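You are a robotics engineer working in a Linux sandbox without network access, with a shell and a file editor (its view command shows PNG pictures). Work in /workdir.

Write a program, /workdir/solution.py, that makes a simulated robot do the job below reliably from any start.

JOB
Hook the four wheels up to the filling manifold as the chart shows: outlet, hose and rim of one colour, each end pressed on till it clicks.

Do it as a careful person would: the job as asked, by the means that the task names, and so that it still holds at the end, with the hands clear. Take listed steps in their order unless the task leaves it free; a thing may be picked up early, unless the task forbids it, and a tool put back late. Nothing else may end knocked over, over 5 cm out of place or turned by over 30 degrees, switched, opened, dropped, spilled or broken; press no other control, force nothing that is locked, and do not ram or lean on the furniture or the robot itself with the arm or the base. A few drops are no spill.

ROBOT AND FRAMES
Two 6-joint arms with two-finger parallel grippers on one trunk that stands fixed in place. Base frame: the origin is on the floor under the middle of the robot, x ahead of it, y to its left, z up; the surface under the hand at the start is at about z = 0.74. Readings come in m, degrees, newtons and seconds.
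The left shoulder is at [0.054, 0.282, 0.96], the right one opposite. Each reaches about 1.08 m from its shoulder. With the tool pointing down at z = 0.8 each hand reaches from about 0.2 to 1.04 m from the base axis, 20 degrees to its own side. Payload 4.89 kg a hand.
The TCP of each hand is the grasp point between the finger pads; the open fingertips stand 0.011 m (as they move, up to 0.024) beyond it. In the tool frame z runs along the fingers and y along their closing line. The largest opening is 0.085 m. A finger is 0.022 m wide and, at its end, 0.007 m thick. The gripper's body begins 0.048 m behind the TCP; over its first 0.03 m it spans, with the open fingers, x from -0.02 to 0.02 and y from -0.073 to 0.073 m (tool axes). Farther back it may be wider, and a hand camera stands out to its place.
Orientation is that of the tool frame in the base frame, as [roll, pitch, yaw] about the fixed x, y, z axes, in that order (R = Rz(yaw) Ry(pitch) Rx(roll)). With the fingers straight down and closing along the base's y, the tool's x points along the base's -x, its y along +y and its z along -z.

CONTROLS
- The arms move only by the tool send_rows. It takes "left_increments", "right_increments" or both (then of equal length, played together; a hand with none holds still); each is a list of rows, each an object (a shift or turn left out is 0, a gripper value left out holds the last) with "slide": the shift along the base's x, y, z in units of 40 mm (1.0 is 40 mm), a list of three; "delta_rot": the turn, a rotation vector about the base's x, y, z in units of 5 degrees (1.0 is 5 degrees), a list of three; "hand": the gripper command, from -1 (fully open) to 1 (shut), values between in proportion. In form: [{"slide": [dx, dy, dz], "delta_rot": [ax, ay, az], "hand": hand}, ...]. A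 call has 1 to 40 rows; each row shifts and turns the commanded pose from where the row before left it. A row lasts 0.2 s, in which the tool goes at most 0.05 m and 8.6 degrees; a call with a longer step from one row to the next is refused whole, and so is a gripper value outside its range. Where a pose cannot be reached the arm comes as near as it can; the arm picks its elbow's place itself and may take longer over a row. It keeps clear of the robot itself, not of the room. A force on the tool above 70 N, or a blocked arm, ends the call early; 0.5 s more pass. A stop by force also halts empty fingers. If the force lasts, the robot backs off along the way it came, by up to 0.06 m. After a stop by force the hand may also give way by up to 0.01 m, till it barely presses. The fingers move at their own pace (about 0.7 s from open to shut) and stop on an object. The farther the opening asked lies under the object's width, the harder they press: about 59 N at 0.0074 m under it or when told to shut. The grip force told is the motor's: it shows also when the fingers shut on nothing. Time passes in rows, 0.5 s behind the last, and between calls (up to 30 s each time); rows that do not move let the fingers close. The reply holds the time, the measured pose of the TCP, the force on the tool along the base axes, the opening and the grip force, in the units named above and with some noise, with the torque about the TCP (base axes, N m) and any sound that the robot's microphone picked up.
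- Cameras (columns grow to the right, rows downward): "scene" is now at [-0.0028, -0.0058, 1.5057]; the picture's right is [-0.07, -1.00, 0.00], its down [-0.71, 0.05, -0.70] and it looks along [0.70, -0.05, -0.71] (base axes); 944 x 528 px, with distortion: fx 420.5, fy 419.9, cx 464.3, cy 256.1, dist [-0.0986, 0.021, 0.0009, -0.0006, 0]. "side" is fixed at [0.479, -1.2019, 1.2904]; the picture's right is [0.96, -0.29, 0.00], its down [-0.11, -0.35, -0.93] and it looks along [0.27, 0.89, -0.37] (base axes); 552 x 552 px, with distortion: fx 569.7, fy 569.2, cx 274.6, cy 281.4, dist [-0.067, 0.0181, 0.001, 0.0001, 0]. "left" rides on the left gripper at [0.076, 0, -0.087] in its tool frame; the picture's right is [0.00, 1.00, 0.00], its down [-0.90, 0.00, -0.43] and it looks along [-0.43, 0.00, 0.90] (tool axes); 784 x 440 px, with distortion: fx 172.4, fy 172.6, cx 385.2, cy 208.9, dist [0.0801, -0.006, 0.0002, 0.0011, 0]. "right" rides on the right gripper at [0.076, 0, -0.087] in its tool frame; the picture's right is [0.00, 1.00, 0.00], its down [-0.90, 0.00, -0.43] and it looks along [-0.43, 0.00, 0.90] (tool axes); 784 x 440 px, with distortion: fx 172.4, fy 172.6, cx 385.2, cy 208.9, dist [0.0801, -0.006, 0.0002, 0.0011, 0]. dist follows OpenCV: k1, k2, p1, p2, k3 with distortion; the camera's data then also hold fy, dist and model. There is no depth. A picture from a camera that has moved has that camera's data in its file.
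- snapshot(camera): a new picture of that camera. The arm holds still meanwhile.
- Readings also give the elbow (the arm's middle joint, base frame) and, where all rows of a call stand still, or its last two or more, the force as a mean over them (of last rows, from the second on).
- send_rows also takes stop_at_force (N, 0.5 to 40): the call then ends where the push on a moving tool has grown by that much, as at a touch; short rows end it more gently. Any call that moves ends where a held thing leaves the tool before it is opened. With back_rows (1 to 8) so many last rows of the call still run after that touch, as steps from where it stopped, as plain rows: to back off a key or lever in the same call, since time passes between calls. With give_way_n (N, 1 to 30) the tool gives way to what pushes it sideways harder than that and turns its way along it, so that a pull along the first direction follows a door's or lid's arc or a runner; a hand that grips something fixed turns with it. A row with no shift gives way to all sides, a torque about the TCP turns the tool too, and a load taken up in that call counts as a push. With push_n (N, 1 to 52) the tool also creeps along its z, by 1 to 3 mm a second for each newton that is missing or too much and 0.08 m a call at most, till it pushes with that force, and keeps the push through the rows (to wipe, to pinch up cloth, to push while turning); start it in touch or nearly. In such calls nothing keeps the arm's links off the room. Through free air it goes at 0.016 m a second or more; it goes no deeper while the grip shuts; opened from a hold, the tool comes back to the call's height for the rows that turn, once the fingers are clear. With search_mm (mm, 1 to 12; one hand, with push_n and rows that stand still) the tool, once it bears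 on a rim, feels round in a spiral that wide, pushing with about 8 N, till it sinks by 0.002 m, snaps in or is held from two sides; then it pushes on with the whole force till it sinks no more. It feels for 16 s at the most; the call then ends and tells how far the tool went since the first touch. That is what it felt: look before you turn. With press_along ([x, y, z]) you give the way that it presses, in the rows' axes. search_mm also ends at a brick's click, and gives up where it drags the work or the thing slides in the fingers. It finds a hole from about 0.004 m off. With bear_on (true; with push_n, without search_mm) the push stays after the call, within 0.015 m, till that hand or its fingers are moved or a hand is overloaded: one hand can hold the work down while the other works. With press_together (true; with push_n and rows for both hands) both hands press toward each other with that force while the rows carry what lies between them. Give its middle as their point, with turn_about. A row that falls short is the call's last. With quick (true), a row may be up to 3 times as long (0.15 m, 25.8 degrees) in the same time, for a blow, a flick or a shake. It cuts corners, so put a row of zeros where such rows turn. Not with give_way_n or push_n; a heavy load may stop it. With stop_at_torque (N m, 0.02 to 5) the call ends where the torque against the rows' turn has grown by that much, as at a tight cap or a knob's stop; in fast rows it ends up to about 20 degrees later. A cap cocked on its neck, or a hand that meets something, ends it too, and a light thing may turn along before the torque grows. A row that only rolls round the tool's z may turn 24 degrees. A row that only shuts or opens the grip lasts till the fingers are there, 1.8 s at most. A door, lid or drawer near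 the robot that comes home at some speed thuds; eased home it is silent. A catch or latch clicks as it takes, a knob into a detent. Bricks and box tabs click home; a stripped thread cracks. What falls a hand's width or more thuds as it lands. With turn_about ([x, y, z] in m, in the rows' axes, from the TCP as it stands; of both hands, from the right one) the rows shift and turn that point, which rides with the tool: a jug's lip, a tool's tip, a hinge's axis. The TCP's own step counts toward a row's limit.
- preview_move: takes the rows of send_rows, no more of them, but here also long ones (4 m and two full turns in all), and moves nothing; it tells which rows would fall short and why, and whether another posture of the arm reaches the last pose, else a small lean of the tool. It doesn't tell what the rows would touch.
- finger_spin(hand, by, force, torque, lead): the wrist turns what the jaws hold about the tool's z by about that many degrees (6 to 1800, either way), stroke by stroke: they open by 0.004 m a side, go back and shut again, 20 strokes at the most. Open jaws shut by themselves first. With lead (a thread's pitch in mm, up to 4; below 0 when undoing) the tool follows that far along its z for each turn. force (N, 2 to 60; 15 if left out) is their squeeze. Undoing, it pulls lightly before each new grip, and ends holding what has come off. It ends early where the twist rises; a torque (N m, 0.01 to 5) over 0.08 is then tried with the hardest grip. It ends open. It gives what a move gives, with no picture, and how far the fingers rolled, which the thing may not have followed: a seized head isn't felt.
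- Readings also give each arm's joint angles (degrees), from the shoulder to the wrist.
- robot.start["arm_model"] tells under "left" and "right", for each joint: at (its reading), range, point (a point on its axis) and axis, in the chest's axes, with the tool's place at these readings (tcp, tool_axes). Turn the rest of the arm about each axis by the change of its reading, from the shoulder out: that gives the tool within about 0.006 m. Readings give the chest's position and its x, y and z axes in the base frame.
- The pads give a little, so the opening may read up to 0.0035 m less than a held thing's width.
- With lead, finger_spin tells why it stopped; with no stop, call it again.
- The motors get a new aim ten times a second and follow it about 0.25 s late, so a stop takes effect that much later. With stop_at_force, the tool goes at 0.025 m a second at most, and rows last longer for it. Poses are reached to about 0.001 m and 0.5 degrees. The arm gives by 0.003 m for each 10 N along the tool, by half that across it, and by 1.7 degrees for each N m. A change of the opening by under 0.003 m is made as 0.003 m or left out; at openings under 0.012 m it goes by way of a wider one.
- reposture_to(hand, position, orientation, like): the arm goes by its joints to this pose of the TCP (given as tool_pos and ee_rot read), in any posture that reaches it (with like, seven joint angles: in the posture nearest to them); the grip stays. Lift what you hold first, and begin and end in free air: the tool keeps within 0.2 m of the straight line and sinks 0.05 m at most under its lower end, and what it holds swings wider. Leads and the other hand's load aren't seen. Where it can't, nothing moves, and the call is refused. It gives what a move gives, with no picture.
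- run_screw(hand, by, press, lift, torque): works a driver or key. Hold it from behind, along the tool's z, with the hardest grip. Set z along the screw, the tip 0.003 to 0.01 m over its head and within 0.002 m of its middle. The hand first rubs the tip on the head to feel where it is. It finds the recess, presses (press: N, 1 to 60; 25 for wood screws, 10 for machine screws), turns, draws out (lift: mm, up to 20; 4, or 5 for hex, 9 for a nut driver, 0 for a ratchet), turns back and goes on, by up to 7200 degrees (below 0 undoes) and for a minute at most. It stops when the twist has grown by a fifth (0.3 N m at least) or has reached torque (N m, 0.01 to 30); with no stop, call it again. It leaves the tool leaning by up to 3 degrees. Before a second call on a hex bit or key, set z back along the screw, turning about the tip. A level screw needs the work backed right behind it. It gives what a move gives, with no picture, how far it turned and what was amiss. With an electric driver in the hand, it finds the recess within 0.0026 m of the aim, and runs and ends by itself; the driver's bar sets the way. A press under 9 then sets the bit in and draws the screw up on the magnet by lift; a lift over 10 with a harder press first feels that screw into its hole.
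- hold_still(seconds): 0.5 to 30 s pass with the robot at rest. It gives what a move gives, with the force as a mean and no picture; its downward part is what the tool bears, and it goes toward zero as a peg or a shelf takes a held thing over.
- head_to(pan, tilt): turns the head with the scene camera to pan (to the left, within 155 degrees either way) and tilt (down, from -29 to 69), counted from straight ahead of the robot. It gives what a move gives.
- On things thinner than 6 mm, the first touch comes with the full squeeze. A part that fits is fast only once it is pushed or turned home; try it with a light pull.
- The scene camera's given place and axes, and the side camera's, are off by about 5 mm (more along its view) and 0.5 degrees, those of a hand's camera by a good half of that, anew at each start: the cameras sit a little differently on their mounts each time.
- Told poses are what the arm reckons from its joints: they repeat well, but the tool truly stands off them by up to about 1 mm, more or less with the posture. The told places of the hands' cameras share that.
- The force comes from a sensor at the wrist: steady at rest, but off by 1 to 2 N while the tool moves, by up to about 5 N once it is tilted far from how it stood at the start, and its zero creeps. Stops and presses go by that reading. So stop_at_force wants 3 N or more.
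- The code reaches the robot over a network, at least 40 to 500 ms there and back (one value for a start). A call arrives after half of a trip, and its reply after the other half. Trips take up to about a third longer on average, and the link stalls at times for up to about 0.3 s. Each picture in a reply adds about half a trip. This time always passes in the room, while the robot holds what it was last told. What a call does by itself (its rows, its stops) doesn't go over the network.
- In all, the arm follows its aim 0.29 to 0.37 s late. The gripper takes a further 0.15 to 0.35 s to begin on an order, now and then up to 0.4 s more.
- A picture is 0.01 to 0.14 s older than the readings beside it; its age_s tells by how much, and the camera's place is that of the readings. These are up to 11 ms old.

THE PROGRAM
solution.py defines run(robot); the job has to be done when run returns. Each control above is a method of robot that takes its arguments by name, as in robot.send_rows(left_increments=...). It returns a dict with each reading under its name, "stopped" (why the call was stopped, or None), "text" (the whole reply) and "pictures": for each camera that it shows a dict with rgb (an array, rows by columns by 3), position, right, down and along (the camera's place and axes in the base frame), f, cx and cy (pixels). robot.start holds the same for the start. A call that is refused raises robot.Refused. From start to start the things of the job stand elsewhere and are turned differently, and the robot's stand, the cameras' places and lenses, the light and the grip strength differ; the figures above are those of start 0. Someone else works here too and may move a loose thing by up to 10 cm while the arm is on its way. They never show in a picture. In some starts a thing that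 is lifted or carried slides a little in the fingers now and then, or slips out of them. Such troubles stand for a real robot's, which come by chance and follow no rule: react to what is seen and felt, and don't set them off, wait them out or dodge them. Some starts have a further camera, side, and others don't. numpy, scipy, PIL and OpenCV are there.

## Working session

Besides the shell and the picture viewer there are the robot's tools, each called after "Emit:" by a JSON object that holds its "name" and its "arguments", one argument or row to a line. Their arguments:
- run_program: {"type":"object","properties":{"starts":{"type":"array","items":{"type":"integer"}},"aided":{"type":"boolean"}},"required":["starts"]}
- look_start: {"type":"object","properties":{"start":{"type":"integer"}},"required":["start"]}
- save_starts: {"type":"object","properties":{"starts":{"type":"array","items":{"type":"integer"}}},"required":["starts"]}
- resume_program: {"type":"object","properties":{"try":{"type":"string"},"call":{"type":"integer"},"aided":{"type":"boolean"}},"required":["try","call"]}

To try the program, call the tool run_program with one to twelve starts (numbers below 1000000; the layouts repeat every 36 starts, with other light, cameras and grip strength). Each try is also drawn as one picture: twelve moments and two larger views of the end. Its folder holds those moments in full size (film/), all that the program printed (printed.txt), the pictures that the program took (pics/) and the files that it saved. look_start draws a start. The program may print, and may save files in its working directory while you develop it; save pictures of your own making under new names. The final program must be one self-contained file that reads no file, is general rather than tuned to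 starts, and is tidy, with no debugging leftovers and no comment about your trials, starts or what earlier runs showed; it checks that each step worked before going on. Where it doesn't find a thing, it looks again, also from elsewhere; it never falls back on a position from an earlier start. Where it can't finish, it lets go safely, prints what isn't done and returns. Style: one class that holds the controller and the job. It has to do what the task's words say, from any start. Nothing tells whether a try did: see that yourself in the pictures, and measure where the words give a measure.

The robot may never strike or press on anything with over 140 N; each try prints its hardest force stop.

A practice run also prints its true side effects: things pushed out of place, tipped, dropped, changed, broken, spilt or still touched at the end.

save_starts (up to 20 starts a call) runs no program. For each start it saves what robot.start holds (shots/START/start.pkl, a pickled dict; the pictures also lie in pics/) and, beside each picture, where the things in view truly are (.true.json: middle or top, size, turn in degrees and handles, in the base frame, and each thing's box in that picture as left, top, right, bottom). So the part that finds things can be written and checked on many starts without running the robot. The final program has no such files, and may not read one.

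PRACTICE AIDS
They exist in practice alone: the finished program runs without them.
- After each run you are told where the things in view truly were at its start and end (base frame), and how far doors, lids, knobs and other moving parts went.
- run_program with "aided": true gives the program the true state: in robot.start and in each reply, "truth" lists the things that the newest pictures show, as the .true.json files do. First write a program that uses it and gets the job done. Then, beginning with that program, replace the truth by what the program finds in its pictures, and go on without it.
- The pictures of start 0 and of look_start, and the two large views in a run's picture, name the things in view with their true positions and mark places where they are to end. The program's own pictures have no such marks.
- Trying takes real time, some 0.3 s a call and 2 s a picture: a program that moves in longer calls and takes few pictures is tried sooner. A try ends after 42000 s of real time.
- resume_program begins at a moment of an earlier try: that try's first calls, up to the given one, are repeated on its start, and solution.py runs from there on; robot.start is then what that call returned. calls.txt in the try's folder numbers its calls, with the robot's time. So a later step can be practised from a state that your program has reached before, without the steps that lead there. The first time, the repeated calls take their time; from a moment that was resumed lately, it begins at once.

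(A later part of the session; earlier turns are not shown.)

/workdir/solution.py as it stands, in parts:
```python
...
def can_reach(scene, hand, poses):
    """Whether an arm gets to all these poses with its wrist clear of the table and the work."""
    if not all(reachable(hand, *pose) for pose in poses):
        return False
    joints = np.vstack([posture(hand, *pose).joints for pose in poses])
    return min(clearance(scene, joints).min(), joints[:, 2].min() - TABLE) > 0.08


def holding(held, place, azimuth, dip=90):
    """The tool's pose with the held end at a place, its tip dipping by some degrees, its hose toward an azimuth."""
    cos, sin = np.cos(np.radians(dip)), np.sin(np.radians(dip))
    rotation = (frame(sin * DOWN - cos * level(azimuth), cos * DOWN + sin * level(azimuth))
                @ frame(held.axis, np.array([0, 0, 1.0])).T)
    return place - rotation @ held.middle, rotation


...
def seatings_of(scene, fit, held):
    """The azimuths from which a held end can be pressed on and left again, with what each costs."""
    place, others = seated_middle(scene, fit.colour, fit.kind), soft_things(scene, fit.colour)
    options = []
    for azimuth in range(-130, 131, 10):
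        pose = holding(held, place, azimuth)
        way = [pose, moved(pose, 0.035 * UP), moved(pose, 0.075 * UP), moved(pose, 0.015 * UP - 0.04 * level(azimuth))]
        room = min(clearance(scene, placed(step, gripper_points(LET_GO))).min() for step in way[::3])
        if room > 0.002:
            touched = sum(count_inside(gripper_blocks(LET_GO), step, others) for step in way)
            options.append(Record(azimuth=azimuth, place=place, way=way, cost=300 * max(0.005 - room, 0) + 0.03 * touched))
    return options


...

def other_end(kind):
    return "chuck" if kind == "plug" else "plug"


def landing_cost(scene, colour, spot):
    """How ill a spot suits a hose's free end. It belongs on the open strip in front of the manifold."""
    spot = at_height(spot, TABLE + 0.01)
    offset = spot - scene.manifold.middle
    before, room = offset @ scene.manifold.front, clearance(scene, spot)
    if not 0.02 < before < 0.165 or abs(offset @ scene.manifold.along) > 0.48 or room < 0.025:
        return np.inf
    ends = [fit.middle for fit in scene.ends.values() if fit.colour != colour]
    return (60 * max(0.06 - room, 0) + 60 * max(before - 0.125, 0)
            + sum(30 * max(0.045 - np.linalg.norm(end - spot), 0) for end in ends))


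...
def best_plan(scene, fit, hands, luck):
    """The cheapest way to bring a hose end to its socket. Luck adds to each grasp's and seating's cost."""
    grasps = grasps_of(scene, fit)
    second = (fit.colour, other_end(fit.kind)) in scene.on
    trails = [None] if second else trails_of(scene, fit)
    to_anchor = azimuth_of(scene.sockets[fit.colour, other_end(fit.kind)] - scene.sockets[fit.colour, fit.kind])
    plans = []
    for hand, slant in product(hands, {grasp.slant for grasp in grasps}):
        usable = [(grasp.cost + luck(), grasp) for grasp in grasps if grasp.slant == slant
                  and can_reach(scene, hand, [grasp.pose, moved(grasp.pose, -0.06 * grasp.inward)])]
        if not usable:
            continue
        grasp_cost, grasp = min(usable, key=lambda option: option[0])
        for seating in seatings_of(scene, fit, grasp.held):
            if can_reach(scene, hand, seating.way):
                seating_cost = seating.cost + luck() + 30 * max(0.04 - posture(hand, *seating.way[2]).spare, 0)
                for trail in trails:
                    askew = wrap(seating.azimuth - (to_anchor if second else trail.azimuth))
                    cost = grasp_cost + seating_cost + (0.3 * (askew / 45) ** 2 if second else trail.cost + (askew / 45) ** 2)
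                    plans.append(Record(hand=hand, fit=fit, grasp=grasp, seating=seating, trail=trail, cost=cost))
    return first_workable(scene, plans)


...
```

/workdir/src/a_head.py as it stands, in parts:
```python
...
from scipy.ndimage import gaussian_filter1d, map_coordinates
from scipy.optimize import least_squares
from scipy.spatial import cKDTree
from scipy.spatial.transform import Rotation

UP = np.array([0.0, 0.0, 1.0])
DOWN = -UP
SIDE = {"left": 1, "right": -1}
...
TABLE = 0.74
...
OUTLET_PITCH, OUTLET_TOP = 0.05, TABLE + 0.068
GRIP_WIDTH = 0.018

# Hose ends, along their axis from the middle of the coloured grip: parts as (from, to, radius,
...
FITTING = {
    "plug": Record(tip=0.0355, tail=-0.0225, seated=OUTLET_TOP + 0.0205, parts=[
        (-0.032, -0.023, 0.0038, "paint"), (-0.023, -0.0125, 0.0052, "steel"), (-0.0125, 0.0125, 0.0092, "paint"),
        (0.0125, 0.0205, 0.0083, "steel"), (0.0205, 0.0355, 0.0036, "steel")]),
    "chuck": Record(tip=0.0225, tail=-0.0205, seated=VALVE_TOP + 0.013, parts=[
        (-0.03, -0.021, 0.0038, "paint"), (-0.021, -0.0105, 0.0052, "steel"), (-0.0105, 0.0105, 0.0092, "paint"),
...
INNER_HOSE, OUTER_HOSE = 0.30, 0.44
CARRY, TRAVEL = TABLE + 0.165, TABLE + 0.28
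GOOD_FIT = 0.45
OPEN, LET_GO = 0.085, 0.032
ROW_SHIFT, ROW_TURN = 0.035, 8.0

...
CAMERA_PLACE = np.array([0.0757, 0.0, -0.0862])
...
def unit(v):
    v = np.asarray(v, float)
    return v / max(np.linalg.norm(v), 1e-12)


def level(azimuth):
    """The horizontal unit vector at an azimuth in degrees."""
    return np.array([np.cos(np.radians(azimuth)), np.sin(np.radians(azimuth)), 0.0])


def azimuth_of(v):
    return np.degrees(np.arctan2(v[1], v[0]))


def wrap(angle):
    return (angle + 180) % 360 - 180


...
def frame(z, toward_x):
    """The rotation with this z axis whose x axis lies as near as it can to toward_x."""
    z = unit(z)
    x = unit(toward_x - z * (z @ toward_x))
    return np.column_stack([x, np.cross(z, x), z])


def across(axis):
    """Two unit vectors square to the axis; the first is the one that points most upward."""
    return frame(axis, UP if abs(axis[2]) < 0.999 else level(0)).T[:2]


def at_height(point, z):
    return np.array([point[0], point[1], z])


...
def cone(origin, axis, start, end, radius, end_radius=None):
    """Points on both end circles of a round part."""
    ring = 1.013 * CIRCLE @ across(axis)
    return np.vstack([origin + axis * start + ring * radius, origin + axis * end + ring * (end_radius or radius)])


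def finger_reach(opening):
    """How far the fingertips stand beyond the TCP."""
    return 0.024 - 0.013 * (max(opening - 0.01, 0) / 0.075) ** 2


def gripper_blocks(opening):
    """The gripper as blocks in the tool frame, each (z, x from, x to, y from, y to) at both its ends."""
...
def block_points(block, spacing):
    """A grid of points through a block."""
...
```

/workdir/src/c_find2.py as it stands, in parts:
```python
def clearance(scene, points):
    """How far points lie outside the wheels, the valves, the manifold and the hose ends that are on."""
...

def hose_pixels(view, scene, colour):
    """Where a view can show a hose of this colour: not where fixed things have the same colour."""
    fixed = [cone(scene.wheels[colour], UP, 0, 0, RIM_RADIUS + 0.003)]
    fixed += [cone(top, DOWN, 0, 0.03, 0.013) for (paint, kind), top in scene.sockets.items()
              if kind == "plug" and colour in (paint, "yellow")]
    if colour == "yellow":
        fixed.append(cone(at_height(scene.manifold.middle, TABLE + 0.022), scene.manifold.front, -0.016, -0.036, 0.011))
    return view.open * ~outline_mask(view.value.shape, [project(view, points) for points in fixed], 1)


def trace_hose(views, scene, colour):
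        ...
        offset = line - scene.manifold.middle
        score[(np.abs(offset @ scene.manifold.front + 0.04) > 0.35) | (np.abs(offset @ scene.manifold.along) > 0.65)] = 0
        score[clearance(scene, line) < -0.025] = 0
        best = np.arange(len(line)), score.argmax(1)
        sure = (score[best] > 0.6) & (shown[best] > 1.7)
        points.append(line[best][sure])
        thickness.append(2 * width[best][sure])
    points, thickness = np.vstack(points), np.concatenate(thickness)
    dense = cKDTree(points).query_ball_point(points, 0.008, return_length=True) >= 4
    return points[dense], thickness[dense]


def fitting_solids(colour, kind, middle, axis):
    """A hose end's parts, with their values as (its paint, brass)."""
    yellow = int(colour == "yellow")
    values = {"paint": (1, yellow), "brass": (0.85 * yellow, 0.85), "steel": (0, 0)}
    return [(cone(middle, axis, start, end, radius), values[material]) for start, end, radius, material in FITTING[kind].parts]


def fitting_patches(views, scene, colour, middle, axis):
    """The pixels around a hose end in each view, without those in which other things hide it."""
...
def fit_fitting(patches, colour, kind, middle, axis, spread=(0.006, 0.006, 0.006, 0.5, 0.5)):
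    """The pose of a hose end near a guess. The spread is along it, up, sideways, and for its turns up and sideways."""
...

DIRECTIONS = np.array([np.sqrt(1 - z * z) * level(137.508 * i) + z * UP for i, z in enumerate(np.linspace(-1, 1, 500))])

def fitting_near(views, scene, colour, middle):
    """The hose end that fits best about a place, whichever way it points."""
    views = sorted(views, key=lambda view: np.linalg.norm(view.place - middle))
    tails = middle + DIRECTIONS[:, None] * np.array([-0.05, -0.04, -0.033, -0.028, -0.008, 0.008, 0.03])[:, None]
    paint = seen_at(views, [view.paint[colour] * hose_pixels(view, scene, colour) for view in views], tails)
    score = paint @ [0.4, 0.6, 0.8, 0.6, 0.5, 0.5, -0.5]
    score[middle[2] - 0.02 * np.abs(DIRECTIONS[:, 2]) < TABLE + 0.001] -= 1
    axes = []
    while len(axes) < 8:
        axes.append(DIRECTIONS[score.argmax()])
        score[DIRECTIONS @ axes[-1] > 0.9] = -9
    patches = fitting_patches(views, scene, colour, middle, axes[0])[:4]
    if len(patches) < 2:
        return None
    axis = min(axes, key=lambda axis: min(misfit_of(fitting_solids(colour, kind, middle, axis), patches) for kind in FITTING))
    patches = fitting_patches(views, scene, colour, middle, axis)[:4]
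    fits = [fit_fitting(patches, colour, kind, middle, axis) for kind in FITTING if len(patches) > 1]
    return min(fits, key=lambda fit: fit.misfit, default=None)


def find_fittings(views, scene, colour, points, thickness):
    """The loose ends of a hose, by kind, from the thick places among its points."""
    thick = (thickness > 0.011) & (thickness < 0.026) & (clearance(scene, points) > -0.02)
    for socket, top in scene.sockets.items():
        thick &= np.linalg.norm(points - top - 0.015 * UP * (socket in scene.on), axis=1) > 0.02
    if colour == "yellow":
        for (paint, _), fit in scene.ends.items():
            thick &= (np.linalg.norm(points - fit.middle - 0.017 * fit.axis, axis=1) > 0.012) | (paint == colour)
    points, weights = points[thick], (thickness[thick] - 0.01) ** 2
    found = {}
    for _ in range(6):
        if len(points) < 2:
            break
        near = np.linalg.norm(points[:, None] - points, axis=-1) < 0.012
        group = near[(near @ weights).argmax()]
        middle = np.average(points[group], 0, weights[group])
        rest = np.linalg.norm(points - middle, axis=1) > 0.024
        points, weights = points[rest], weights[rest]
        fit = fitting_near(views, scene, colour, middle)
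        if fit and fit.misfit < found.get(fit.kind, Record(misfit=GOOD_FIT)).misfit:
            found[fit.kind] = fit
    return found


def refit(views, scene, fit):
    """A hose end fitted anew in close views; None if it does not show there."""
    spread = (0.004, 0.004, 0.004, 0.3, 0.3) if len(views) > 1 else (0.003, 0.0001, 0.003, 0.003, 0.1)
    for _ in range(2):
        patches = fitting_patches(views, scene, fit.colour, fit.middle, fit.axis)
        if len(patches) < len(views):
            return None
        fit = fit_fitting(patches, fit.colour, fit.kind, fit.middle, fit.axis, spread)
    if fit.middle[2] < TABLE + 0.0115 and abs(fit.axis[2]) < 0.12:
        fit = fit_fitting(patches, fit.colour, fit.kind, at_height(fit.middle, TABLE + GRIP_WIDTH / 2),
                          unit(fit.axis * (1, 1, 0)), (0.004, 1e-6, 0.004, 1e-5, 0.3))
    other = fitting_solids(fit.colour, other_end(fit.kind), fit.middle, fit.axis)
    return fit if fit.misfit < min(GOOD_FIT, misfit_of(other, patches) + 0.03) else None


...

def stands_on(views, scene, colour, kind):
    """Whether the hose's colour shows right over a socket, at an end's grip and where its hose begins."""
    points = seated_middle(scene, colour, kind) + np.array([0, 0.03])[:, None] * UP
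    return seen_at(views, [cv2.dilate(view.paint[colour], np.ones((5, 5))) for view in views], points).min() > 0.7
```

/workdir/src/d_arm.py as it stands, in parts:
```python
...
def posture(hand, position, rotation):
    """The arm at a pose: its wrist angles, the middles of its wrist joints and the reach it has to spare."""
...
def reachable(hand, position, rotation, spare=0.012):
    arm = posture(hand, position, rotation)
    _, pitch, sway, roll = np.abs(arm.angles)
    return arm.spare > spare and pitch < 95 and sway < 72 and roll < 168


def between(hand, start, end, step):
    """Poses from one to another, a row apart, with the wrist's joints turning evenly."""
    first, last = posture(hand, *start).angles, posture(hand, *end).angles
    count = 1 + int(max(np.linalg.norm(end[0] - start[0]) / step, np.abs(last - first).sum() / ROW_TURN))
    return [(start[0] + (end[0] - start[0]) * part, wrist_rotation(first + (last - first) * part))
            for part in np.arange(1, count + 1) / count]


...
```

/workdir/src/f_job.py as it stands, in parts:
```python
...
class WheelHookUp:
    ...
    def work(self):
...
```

```bash
cd /workdir && cp -r src tmp/src_v1 && cat > src/e_plan.py <<'EOF'

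# ---------------------------------------------------------------- room for the gripper

@lru_cache
def gripper_points(opening):
    return np.vstack([block_points(block, 0.009) for block in gripper_blocks(opening)])


def placed(pose, points):
    return pose[0] + points @ pose[1].T


def moved(pose, offset):
    return pose[0] + offset, pose[1]


def count_inside(blocks, poses, points, margin=0.005):
    """How many of the points lie in or close to some blocks of the tool, in any of some poses."""
    x, y, z = np.array([(points - position) @ rotation for position, rotation in poses]).T
    inside = np.zeros(x.shape, bool)
    for one, other in np.array(blocks):
        part = np.clip((z - one[0]) / (other[0] - one[0]), 0, 1)
        near_z, x0, x1, y0, y1 = (start + part * (end - start) for start, end in zip(one, other))
        inside |= np.max([np.abs(z - near_z), x0 - x, x - x1, y0 - y, y - y1], 0) < margin
    return inside.any(1).sum()


def room_of(scene, poses, opening):
    """The least gap between the gripper in some poses and the things that do not give way."""
    return clearance(scene, np.vstack([placed(pose, gripper_points(opening)) for pose in poses])).min()


def other_hoses(scene, colour):
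    """Points on the hoses of the other colours and on their loose ends."""
    points = [cloud for paint, cloud in scene.hoses.items() if paint != colour]
    points += [cone(fit.middle, fit.axis, start, end, radius - 0.003)[::4] for fit in scene.ends.values()
               if fit.colour != colour for start, end, radius, _ in FITTING[fit.kind].parts]
    return np.vstack(points)


def can_reach(scene, hand, poses):
    """Whether an arm gets to all these poses with its wrist clear of the table and the work."""
    if not all(reachable(hand, *pose) for pose in poses):
        return False
    joints = np.vstack([posture(hand, *pose).joints for pose in poses])
    return min(clearance(scene, joints).min(), joints[:, 2].min() - TABLE) > 0.08


def holding(held, place, azimuth, dip=90):
    """The tool's pose with the held end at a place, its tip dipping by some degrees, its hose toward an azimuth."""
    cos, sin = np.cos(np.radians(dip)), np.sin(np.radians(dip))
    rotation = (frame(sin * DOWN - cos * level(azimuth), cos * DOWN + sin * level(azimuth))
                @ frame(held.axis, np.array([0, 0, 1.0])).T)
    return place - rotation @ held.middle, rotation


def facing(pose):
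    """The azimuth toward which a pose leads the hose of a held end."""
    return azimuth_of(np.cross(DOWN, pose[1][:, 1]))


def in_tool(pose, fit):
    return Record(middle=(fit.middle - pose[0]) @ pose[1], axis=fit.axis @ pose[1])


def grasps_of(scene, fit):
    """The ways to take a hose end, the fingers slanting so that its tip stands free, or else a piece of hose."""
    slants, least_depth = ((90, 65, 45), 0.002) if fit.kind == "hose" else ((45, 55, 65, 75), 0.0055)
    own = scene.hoses[fit.colour]
    soft = np.vstack([other_hoses(scene, fit.colour), own[np.linalg.norm(own - fit.middle, axis=1) > 0.045]])
    soft = soft[np.linalg.norm((soft - fit.middle)[:, :2], axis=1) < 0.2]
    up, sideways = across(fit.axis)
    options = []
    for slant, roll in product(slants, range(-180, 180, 12)):
        inward = -np.cos(np.radians(roll)) * up - np.sin(np.radians(roll)) * sideways
        rotation = frame(np.cos(np.radians(slant)) * fit.axis + np.sin(np.radians(slant)) * inward, fit.axis)
        corner = fit.middle + fit.axis * min(0, 0.016 - 0.022 * np.sin(np.radians(slant)))
        touching = corner - rotation @ (-0.011, 0, finger_reach(GRIP_WIDTH)), rotation
        for opening in (0.036, 0.027):
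            lowest = min(placed(touching, gripper_points(width))[:, 2].min() for width in (opening, GRIP_WIDTH))
            depth = min(0.012, (lowest - TABLE - 0.0012) / max(-inward[2], 0.05))
            if depth < least_depth or inward[2] > 0.3:
                continue
            pose = moved(touching, inward * depth)
            way_in = [moved(pose, -inward * back) for back in (0, 0.012, 0.03, APPROACH)]
            room = room_of(scene, way_in[::2], opening)
            if room < 0.002:
                continue
            way_in += [moved(way_in[-1], rise * UP) for rise in (0.03, 0.07, 0.11, 0.15)]
            tip = finger_reach(opening)
            jaws = [[(z, -0.011, 0.011, -opening / 2 - 0.008, opening / 2 + 0.008) for z in (tip, tip - 0.035)]]
            cost = (0.05 * abs(slant - slants[0]) + 400 * max(least_depth + 0.002 - depth, 0) + 0.6 * (opening < 0.03)
                    + 300 * max(0.008 - room, 0) + 0.5 * (1 + rotation[2, 2]) + 0.003 * abs(roll)
                    + 0.5 * count_inside(jaws, [pose], soft, 0.0035)
                    + 0.1 * count_inside(gripper_blocks(opening), way_in, soft))
            options.append(Record(pose=pose, inward=inward, opening=opening, slant=slant, cost=cost,
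                                  held=in_tool(pose, fit)))
    return options


def best_grasp(scene, hand, grasps, luck):
    """The cheapest of some grasps that a hand can reach. Luck adds to each cost, so that a second try differs."""
    for grasp in sorted(grasps, key=lambda grasp: grasp.cost + luck()):
        if can_reach(scene, hand, [grasp.pose, moved(grasp.pose, -APPROACH * grasp.inward)]):
            return grasp
    return None


def look_poses(scene, hand, fit, grasp):
    """Two poses of the open gripper over a grasp from which its camera sees the hose end."""
    soft = np.vstack(list(scene.hoses.values()))
    sideways = unit(grasp.pose[1][:, 1] * (1, 1, 0))
    targets = cone(fit.middle, fit.axis, -0.025, 0.02, 0.008)[::4]
    options = []
    for rise, ahead in product((0.015, 0.045, 0.08, 0.12, 0.17), (-0.04, 0, 0.04)):
        over = moved(grasp.pose, rise * UP + ahead * np.cross(sideways, UP) - APPROACH * grasp.inward)
        poses = [moved(over, side * (0.036 + 0.25 * rise) * sideways) for side in (1, 0, -1)]
        if can_reach(scene, hand, poses) and room_of(scene, poses, OPEN) > 0.008:
            cost = 20 * rise + 0.3 * count_inside(gripper_blocks(OPEN), poses + [moved(poses[0], 0.06 * UP)], soft, 0.01)
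            for pose in poses[::2]:
                sight = np.linspace(placed(pose, CAMERA_PLACE), targets, 16)[2:].reshape(-1, 3)
                cost += 0.1 * count_inside(gripper_blocks(OPEN)[:-1], [pose], sight, 0.002)
            options.append((cost, poses[::2]))
    return min(options, key=lambda option: option[0], default=(0, []))[1]


def seatings_of(scene, fit, held):
    """The azimuths from which a held end can be pressed on and left again, with what each costs."""
    place, soft = seated_middle(scene, fit.colour, fit.kind), other_hoses(scene, fit.colour)
    options = []
    for azimuth in range(-130, 131, 10):
        pose = holding(held, place, azimuth)
        way = [pose, moved(pose, 0.035 * UP), moved(pose, 0.075 * UP), moved(pose, 0.015 * UP - 0.04 * level(azimuth))]
        room = room_of(scene, way[::3], LET_GO)
        if room > 0.002:
            cost = 300 * max(0.005 - room, 0) + 0.08 * count_inside(gripper_blocks(LET_GO), way, soft)
            options.append(Record(azimuth=azimuth, place=place, way=way, cost=cost))
    return options


# ---------------------------------------------------------------- leading a hose

def hose_length(scene, colour):
    outer = np.linalg.norm(scene.sockets[colour, "plug"] - scene.manifold.middle) > OUTLET_PITCH
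    return OUTER_HOSE if outer else INNER_HOSE


def anchor_of(scene, colour):
    """The socket of the end that is on, for a hose that is begun; None for a loose one."""
    return next((scene.sockets[colour, kind] for kind in FITTING if (colour, kind) in scene.on), None)


def runs_from(points, place):
    """How far along a traced hose its points lie from the one nearest to a place."""
    gaps = np.linalg.norm(points[:, None] - points, axis=-1)
    links = np.maximum(gaps * (gaps < 0.02), minimum_spanning_tree(gaps).toarray())
    return dijkstra(links, directed=False, indices=np.linalg.norm(points - place, axis=1).argmin())


def far_end(scene, colour, place):
    points = np.vstack([scene.hoses[colour], place])
    return points[runs_from(points, place).argmax()]


def astray(scene, colour):
    """Whether a hose lies over or among the manifold and the wheels."""
    points = scene.hoses[colour]
    behind = (points - scene.manifold.middle) @ scene.manifold.front < 0.015
    return (behind & (clearance(scene, points * (1, 1, 0) + TABLE * UP) < 0.02)).sum() > 5


def landing_cost(scene, colour, spot):
    """How ill a spot suits a hose's free end. It belongs on the open strip in front of the manifold."""
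    spot = at_height(spot, TABLE + 0.01)
    offset = spot - scene.manifold.middle
    before, room = offset @ scene.manifold.front, clearance(scene, spot)
    if not 0.02 < before < 0.18 or abs(offset @ scene.manifold.along) > 0.5 or room < 0.02:
        return np.inf
    gaps = [np.linalg.norm(fit.middle - spot) for fit in scene.ends.values() if fit.colour != colour]
    crowd = sum((np.linalg.norm(points - spot, axis=1) < 0.025).sum() for paint, points in scene.hoses.items() if paint != colour)
    return (50 * max(0.06 - room, 0) + 50 * max(before - 0.125, 0) + 0.04 * crowd
            + sum(30 * max(0.045 - gap, 0) for gap in gaps))


def span_of(link, height):
    """How far off on the table the free end of a taut hose lies when its other end is held at a height."""
    return np.sqrt(max(link ** 2 - (height - TABLE - 0.01) ** 2, 0))


def towed(scene, link, free, places):
    """Where a hose's free end comes to lie when the hose is led through some places, and how much it may snag."""
    lower_part = []
    for start, end in zip(places, places[1:]):
        for place in np.linspace(start, end, 2 + int(np.linalg.norm(end - start) / 0.025))[1:]:
            offset = (free - place) * (1, 1, 0)
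            offset *= min(1, span_of(link, place[2]) / (np.linalg.norm(offset) + 1e-9))
            lies = at_height(place + offset, max(TABLE + 0.01, place[2] - link))
            drawn = np.linalg.norm((lies - free)[:2]) * np.linalg.norm(offset) / link
            lower_part += [(*(place + part * (lies - place)), drawn) for part in (0.7, 0.85, 1)]
            free = lies
    lower_part = np.array(lower_part)
    return free, 15 * lower_part[:, 3] @ (clearance(scene, lower_part[:, :3]) < 0.005)


def hoisting(place, free, link):
    """Places that lift a hose from its near end until it hangs clear over where its free end lay."""
    top = at_height(free, TABLE + link + 0.06)
    return [at_height(top + np.cos(angle) * (place - top), place[2] + np.sin(angle) * (top[2] - place[2]))
            for angle in np.radians([22, 45, 68, 90])]


def lowering(landing, place, link):
    """Places that set a hanging hose's free end down on a spot and lay the hose, taut, toward a place."""
    foot, toward = at_height(landing, TABLE + 0.01), unit((place - landing) * (1, 1, 0))
    angles = np.linspace(np.pi / 2, np.arcsin((place[2] - foot[2]) / link), 5)[:-1]
    return [foot + (link + 0.05) * UP] + [foot + link * (np.cos(angle) * toward + np.sin(angle) * UP) for angle in angles]


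def sweeping(scene, anchor, start, end, radius, height):
    """Places that swing a hose round the end that is on, by the front, from one place toward another."""
    front = azimuth_of(scene.manifold.front)
    offsets = [(place - anchor)[:2] for place in (start, end)]
    polar = [(wrap(azimuth_of(offset) - front), min(np.linalg.norm(offset), radius)) for offset in offsets]
    return [at_height(anchor + distance * level(front + angle), height)
            for angle, distance in np.linspace(*polar, 2 + int(abs(polar[1][0] - polar[0][0]) / 25))[:-1]]


def turned_to(anchor, places, azimuths):
    """For each place the azimuth between two given ones that faces an anchor best, beginning with the first."""
    return [azimuths[0]] + [np.clip(azimuth_of(anchor - place), min(azimuths), max(azimuths)) for place in places[1:]]


def way_of(places, azimuths, dips):
    """Places, each with an azimuth and a dip; those given run evenly from the first place to the last."""
    at = np.linspace(1, 0, len(places))[::-1]
    return list(zip(places, *(np.interp(at, np.linspace(0, 1, len(values)), values) for values in (azimuths, dips))))


def trails_of(scene, fit):
    """The ways for a hose's first end to its socket: dragging the hose along, or hanging it up and laying it anew."""
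    colour, front = fit.colour, scene.manifold.front
    over, link = at_height(scene.sockets[colour, fit.kind], CARRY), hose_length(scene, colour) - 0.027
    free, span = far_end(scene, colour, fit.middle), span_of(link, CARRY)
    trails = [Record(lift=[at_height(fit.middle, CARRY - 0.04)], carry=[over + before * front], cost=before)
              for before in (0.09, 0.13, 0.17)]
    for landing in (over + span * level(azimuth) for azimuth in range(-180, 180, 6)):
        if np.isfinite(landing_cost(scene, colour, landing)):
            trails.append(Record(lift=hoisting(fit.middle, free, link), carry=lowering(landing, over, link), cost=2.5))
    soft = other_hoses(scene, colour)
    for trail in trails:
        trail.landing, snags = towed(scene, link, free, [fit.middle] + trail.lift + trail.carry + [over])
        trail.azimuth = azimuth_of(trail.landing - over)
        slack = 1 - np.linalg.norm((trail.landing - over)[:2]) / span
        arch = np.linspace(over, trail.landing, 20)[1:15]
        trail.cost += (snags + 8 * slack ** 2 + landing_cost(scene, colour, trail.landing + 0.04 * slack * front)
                       + 100 * max(0.012 - clearance(scene, arch).min(), 0)
                       + 0.2 * (cKDTree(soft).query(arch)[0] < 0.015).sum())
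    return [trail for trail in trails if np.isfinite(trail.cost)]


def layings_of(scene, piece, free):
    """The ways to lay a hose that is held by a piece out straight, with its free end in front of the manifold."""
    manifold, colour, length = scene.manifold, piece.colour, hose_length(scene, piece.colour)
    anchor, layings = anchor_of(scene, colour), []
    if anchor is not None:
        run = length + 0.03 - piece.beyond
        radius, height = (np.interp(run, (0.08, 0.15, 0.22, 0.28, 0.35, 0.5), values) for values in
                          ((0.04, 0.105, 0.15, 0.21, 0.28, 0.43), (0.16, 0.145, 0.08, 0.025, 0.014, 0.014)))
        for angle in range(-180, 180, 6):
            place = at_height(anchor + radius * level(angle), TABLE + height)
            sweep = sweeping(scene, anchor, piece.middle, place, 0.55 * run, min(CARRY + piece.beyond, CARRY + 0.4 * run))
            cost = landing_cost(scene, colour, anchor + (length - 0.06) * level(angle))
            layings.append(Record(lift=sweep[:1], carry=sweep[1:], place=place, azimuth=wrap(angle + 180), cost=cost))
        return [laying for laying in layings if np.isfinite(laying.cost)]
    link = length - 0.015 - piece.beyond
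    ends = np.array([fit.middle for fit in scene.ends.values() if fit.colour != colour]).reshape(-1, 3)
    for before, along, sign in product((0.08, 0.105, 0.13), np.arange(-0.42, 0.43, 0.06), (1, -1)):
        place = at_height(manifold.middle + before * manifold.front + along * manifold.along, TABLE + 0.014)
        toward = sign * manifold.along
        near_cost = landing_cost(scene, colour, place - piece.beyond * toward)
        low = CARRY - 0.04 + piece.beyond
        for lift, carry, cost in (([at_height(piece.middle, low)], [at_height(place + 0.15 * toward, low)], 0),
                                  (hoisting(piece.middle, free, link), lowering(place + (link + 0.07) * toward, place, link), 2)):
            if np.isfinite(near_cost):
                landing, snags = towed(scene, link, free, [piece.middle] + lift + carry + [place])
                line = np.linspace(place, landing + 0.07 * unit(landing - place), 20)
                cost += (near_cost + snags + landing_cost(scene, colour, line[-1]) + 20 * (link - (landing - place) @ toward)
                         + 60 * np.maximum(0.035 - np.linalg.norm(line[:, None] - ends, axis=-1).min(0), 0).sum())
                layings.append(Record(lift=lift, carry=carry, place=place, azimuth=azimuth_of(toward), cost=cost))
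    return [laying for laying in layings if np.isfinite(laying.cost)]


# ---------------------------------------------------------------- plans

def cheapest(scene, plans):
    """The plan that costs least once its ways are turned into poses that the arm can reach; None if there is none."""
    best = Record(cost=np.inf)
    for plan in sorted(plans, key=lambda plan: plan.cost)[:200]:
        if plan.cost >= best.cost:
            break
        wanted = [holding(plan.grasp.held, *step) for step in plan.lift + plan.carry]
        poses = [within_reach(plan.hand, pose) for pose in wanted]
        if can_reach(scene, plan.hand, poses) and room_of(scene, poses, GRIP_WIDTH) > 0:
            path = [pose for start, end in zip(poses, poses[1:] + [plan.goal]) for pose in between(plan.hand, start, end, 0.03)]
            plan.cost += (8 * sum(np.linalg.norm(pose[0] - aim[0]) for pose, aim in zip(poses, wanted))
                          + 0.08 * count_inside(gripper_blocks(GRIP_WIDTH), path, other_hoses(scene, plan.fit.colour)))
            plan.lift, plan.carry = poses[:len(plan.lift)], poses[len(plan.lift):]
            best = min(best, plan, key=lambda plan: plan.cost)
    return best if np.isfinite(best.cost) else None


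def press_plan(scene, fit, hands, luck):
    """The cheapest way to bring a hose end to its socket."""
    grasps, anchor = grasps_of(scene, fit), anchor_of(scene, fit.colour)
    trails = trails_of(scene, fit) if anchor is None else []
    plans = []
    for hand, slant in product(hands, {grasp.slant for grasp in grasps}):
        grasp = best_grasp(scene, hand, [grasp for grasp in grasps if grasp.slant == slant], luck)
        for seating in seatings_of(scene, fit, grasp.held) if grasp else []:
            if not can_reach(scene, hand, seating.way):
                continue
            azimuths, upright = (facing(grasp.pose), seating.azimuth), 90 - slant
            common = dict(hand=hand, fit=fit, grasp=grasp, seating=seating, goal=seating.way[2])
            cost = grasp.cost + seating.cost + luck() + 30 * max(0.04 - posture(hand, *seating.way[2]).spare, 0)
            for trail in trails:
                plans.append(Record(**common, lift=way_of(trail.lift, azimuths[:1], [upright]), landing=trail.landing,
                                    carry=way_of(trail.carry, azimuths[1:], [upright, 70]),
                                    cost=cost + trail.cost + (wrap(seating.azimuth - trail.azimuth) / 45) ** 2))
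            for before in (0, 0.08) if anchor is not None else ():
                via = at_height(seating.place + before * scene.manifold.front, CARRY)
                sweep = sweeping(scene, anchor, fit.middle, via, hose_length(scene, fit.colour) - 0.12, CARRY)
                plans.append(Record(**common, lift=way_of(sweep[:1], azimuths[:1], [70]), landing=anchor,
                                    carry=way_of(sweep[1:] + [via], turned_to(anchor, sweep, azimuths)[1:] + [azimuths[1]], [90]),
                                    cost=cost + before + 0.3 * (wrap(seating.azimuth - azimuth_of(anchor - seating.place)) / 45) ** 2))
    return cheapest(scene, plans)


def laying_plans(scene, hand, piece, grasp, layings):
    """Plans that lay a hose down in each of some ways, with one hand and one grasp."""
    plans, upright = [], 90 - grasp.slant
    for laying in layings:
        goal = holding(grasp.held, laying.place, laying.azimuth, 0)
        if can_reach(scene, hand, [goal]) and room_of(scene, [goal], LET_GO) > 0.004:
            azimuths = facing(grasp.pose), laying.azimuth
            turning = azimuths if anchor_of(scene, piece.colour) is not None else azimuths[1:]
            plans.append(Record(hand=hand, fit=piece, grasp=grasp, seating=None, goal=goal,
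                                lift=way_of(laying.lift, azimuths[:1], [upright]),
                                carry=way_of(laying.carry + [laying.place + 0.04 * UP], turning, [upright, upright, 0]),
                                cost=grasp.cost + laying.cost + 15 * piece.beyond + abs(azimuths[1] - azimuths[0]) / 360))
    return plans


def pieces_of(scene, colour):
    """Straight pieces of a hose that might be gripped. Each points to the nearest free end, some way beyond it."""
    points, anchor = scene.hoses[colour], anchor_of(scene, colour)
    if len(points) < 10:
        return []
    if anchor is None:
        one = far_end(scene, colour, points.mean(0))
        ways = [runs_from(points, end) for end in (one, far_end(scene, colour, one))]
        wanted = (0.06, 0.1, 0.16)
    else:
        ways = [hose_length(scene, colour) + 0.05 - runs_from(points, anchor + 0.02 * UP)]
        wanted = np.arange(0.06, hose_length(scene, colour) - 0.07, 0.04)
    pieces = []
    for way, beyond in product(ways, wanted):
        near = np.abs(way - beyond) < 0.016
        if near.sum() >= 4 and np.ptp(points[near], axis=0).max() < 0.045:
            middle = points[near].mean(0)
            axis = unit((beyond - way[near]) @ (points[near] - middle))
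            if middle[2] < TABLE + 0.008:
                middle, axis = at_height(middle, TABLE + HOSE_WIDTH / 2), unit(axis * (1, 1, 0))
            pieces.append(Record(colour=colour, kind="hose", middle=middle, axis=axis, beyond=beyond))
    return pieces


def shift_plan(scene, colour, luck):
    """The cheapest way to take a hose by a piece near its end and lay it out in front of the manifold."""
    plans = []
    for piece in pieces_of(scene, colour):
        grasps = grasps_of(scene, piece)
        chosen = {hand: best_grasp(scene, hand, grasps, luck) for hand in SIDE}
        if any(chosen.values()):
            layings = layings_of(scene, piece, far_end(scene, colour, piece.middle + piece.beyond * piece.axis))
            for laying in layings:
                laying.cost += luck()
            plans += [plan for hand, grasp in chosen.items() if grasp for plan in laying_plans(scene, hand, piece, grasp, layings)]
    return cheapest(scene, plans)
EOF
python - <<'EOF'
import re
p='/workdir/src/a_head.py'; s=open(p).read()
s=s.replace("from scipy.optimize import least_squares\n","from scipy.optimize import least_squares\nfrom scipy.sparse.csgraph import connected_components, dijkstra, minimum_spanning_tree\n")
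s=s.replace("GRIP_WIDTH = 0.018\n","GRIP_WIDTH, HOSE_WIDTH = 0.018, 0.007\n")
s=s.replace("OPEN, LET_GO = 0.085, 0.032\n","APPROACH = 0.055\nOPEN, LET_GO = 0.085, 0.032\n")
open(p,'w').write(s)
p='/workdir/src/d_arm.py'; s=open(p).read()
s=s.replace('''def between(''','''def within_reach(hand, pose):
    """The pose, drawn in toward the shoulder as far as the arm's reach asks."""
    position, rotation = pose
    inward = unit(np.array([0.06, 0.42 * SIDE[hand], position[2]]) - position)
    for _ in range(60):
        if posture(hand, position, rotation).spare > 0.014:
            break
        position = position + 0.01 * inward
    return position, rotation


def between(''')
open(p,'w').write(s)
p='/workdir/src/c_find2.py'; s=open(p).read()
s=s.replace('''def hose_pixels(''','''def other_end(kind):
    return "chuck" if kind == "plug" else "plug"


def seated_middle(scene, colour, kind):
    return at_height(scene.sockets[colour, kind], FITTING[kind].seated)


def hose_pixels(''')
s=s.replace('''    dense = cKDTree(points).query_ball_point(points, 0.008, return_length=True) >= 4
    return points[dense], thickness[dense]
''','''    dense = cKDTree(points).query_ball_point(points, 0.008, return_length=True) >= 4
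    seats = [top for (paint, _), top in scene.sockets.items() if paint == colour and (paint, _) in scene.on]
    borne = np.any([points[:, 2] < TABLE + 0.13] + [np.linalg.norm(points - top, axis=1) < 0.26 for top in seats], 0)
    return points[dense & borne], thickness[dense & borne]


def thinned(points):
    """One point for each small cell, without those that stand alone or in small specks."""
    points = points[np.unique(np.round(points / 0.005), axis=0, return_index=True)[1]]
    _, groups = connected_components(np.linalg.norm(points[:, None] - points, axis=-1) < 0.015, directed=False)
    return points[np.bincount(groups)[groups] >= 6]
''')
s=s.replace('''DIRECTIONS =''','''def rested(patches, fit, slack):
    """A hose end that lies within some slack of flat on the table is fitted so; none reaches into the table."""
    if fit.middle[2] + 0.02 * abs(fit.axis[2]) < TABLE + GRIP_WIDTH / 2 + slack:
        return fit_fitting(patches, fit.colour, fit.kind, at_height(fit.middle, TABLE + GRIP_WIDTH / 2),
                           unit(fit.axis * (1, 1, 0)), (0.004, 1e-6, 0.004, 1e-5, 0.3))
    lowest = min(points[:, 2].min() for points, _ in fitting_solids(fit.colour, fit.kind, fit.middle, fit.axis)[2:])
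    fit.middle = fit.middle + max(TABLE - lowest, 0) * UP
    return fit


DIRECTIONS =''')
s=s.replace('''    fits = [fit_fitting(patches, colour, kind, middle, axis) for kind in FITTING if len(patches) > 1]
    return min(fits, key=lambda fit: fit.misfit, default=None)
''','''    if len(patches) < 2:
        return None
    fit = min((fit_fitting(patches, colour, kind, middle, axis) for kind in FITTING), key=lambda fit: fit.misfit)
    return rested(patches, fit, 0.005) if fit.misfit < GOOD_FIT else None
''')
s=s.replace("found.get(fit.kind, Record(misfit=GOOD_FIT)).misfit","found.get(fit.kind, Record(misfit=1)).misfit")
s=s.replace('''    if fit.middle[2] < TABLE + 0.0115 and abs(fit.axis[2]) < 0.12:
        fit = fit_fitting(patches, fit.colour, fit.kind, at_height(fit.middle, TABLE + GRIP_WIDTH / 2),
                          unit(fit.axis * (1, 1, 0)), (0.004, 1e-6, 0.004, 1e-5, 0.3))
''','''    fit = rested(patches, fit, 0.003)
''')
s=s.replace('''def stands_on(views, scene, colour, kind):
    """Whether the hose's colour shows right over a socket, at an end's grip and where its hose begins."""''','''def standing(views, scene, colour, kind):
    """How well, 0 to 1, the hose's colour shows right over a socket, at an end's grip and where its hose begins."""''')
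s=s.replace("points).min() > 0.7","points).min()")
s=s.replace("(paint, _), top in scene.sockets.items() if paint == colour and (paint, _) in scene.on]","socket, top in scene.sockets.items() if socket in scene.on and socket[0] == colour]")
open(p,'w').write(s)
EOF
```

```text
(no output)
```

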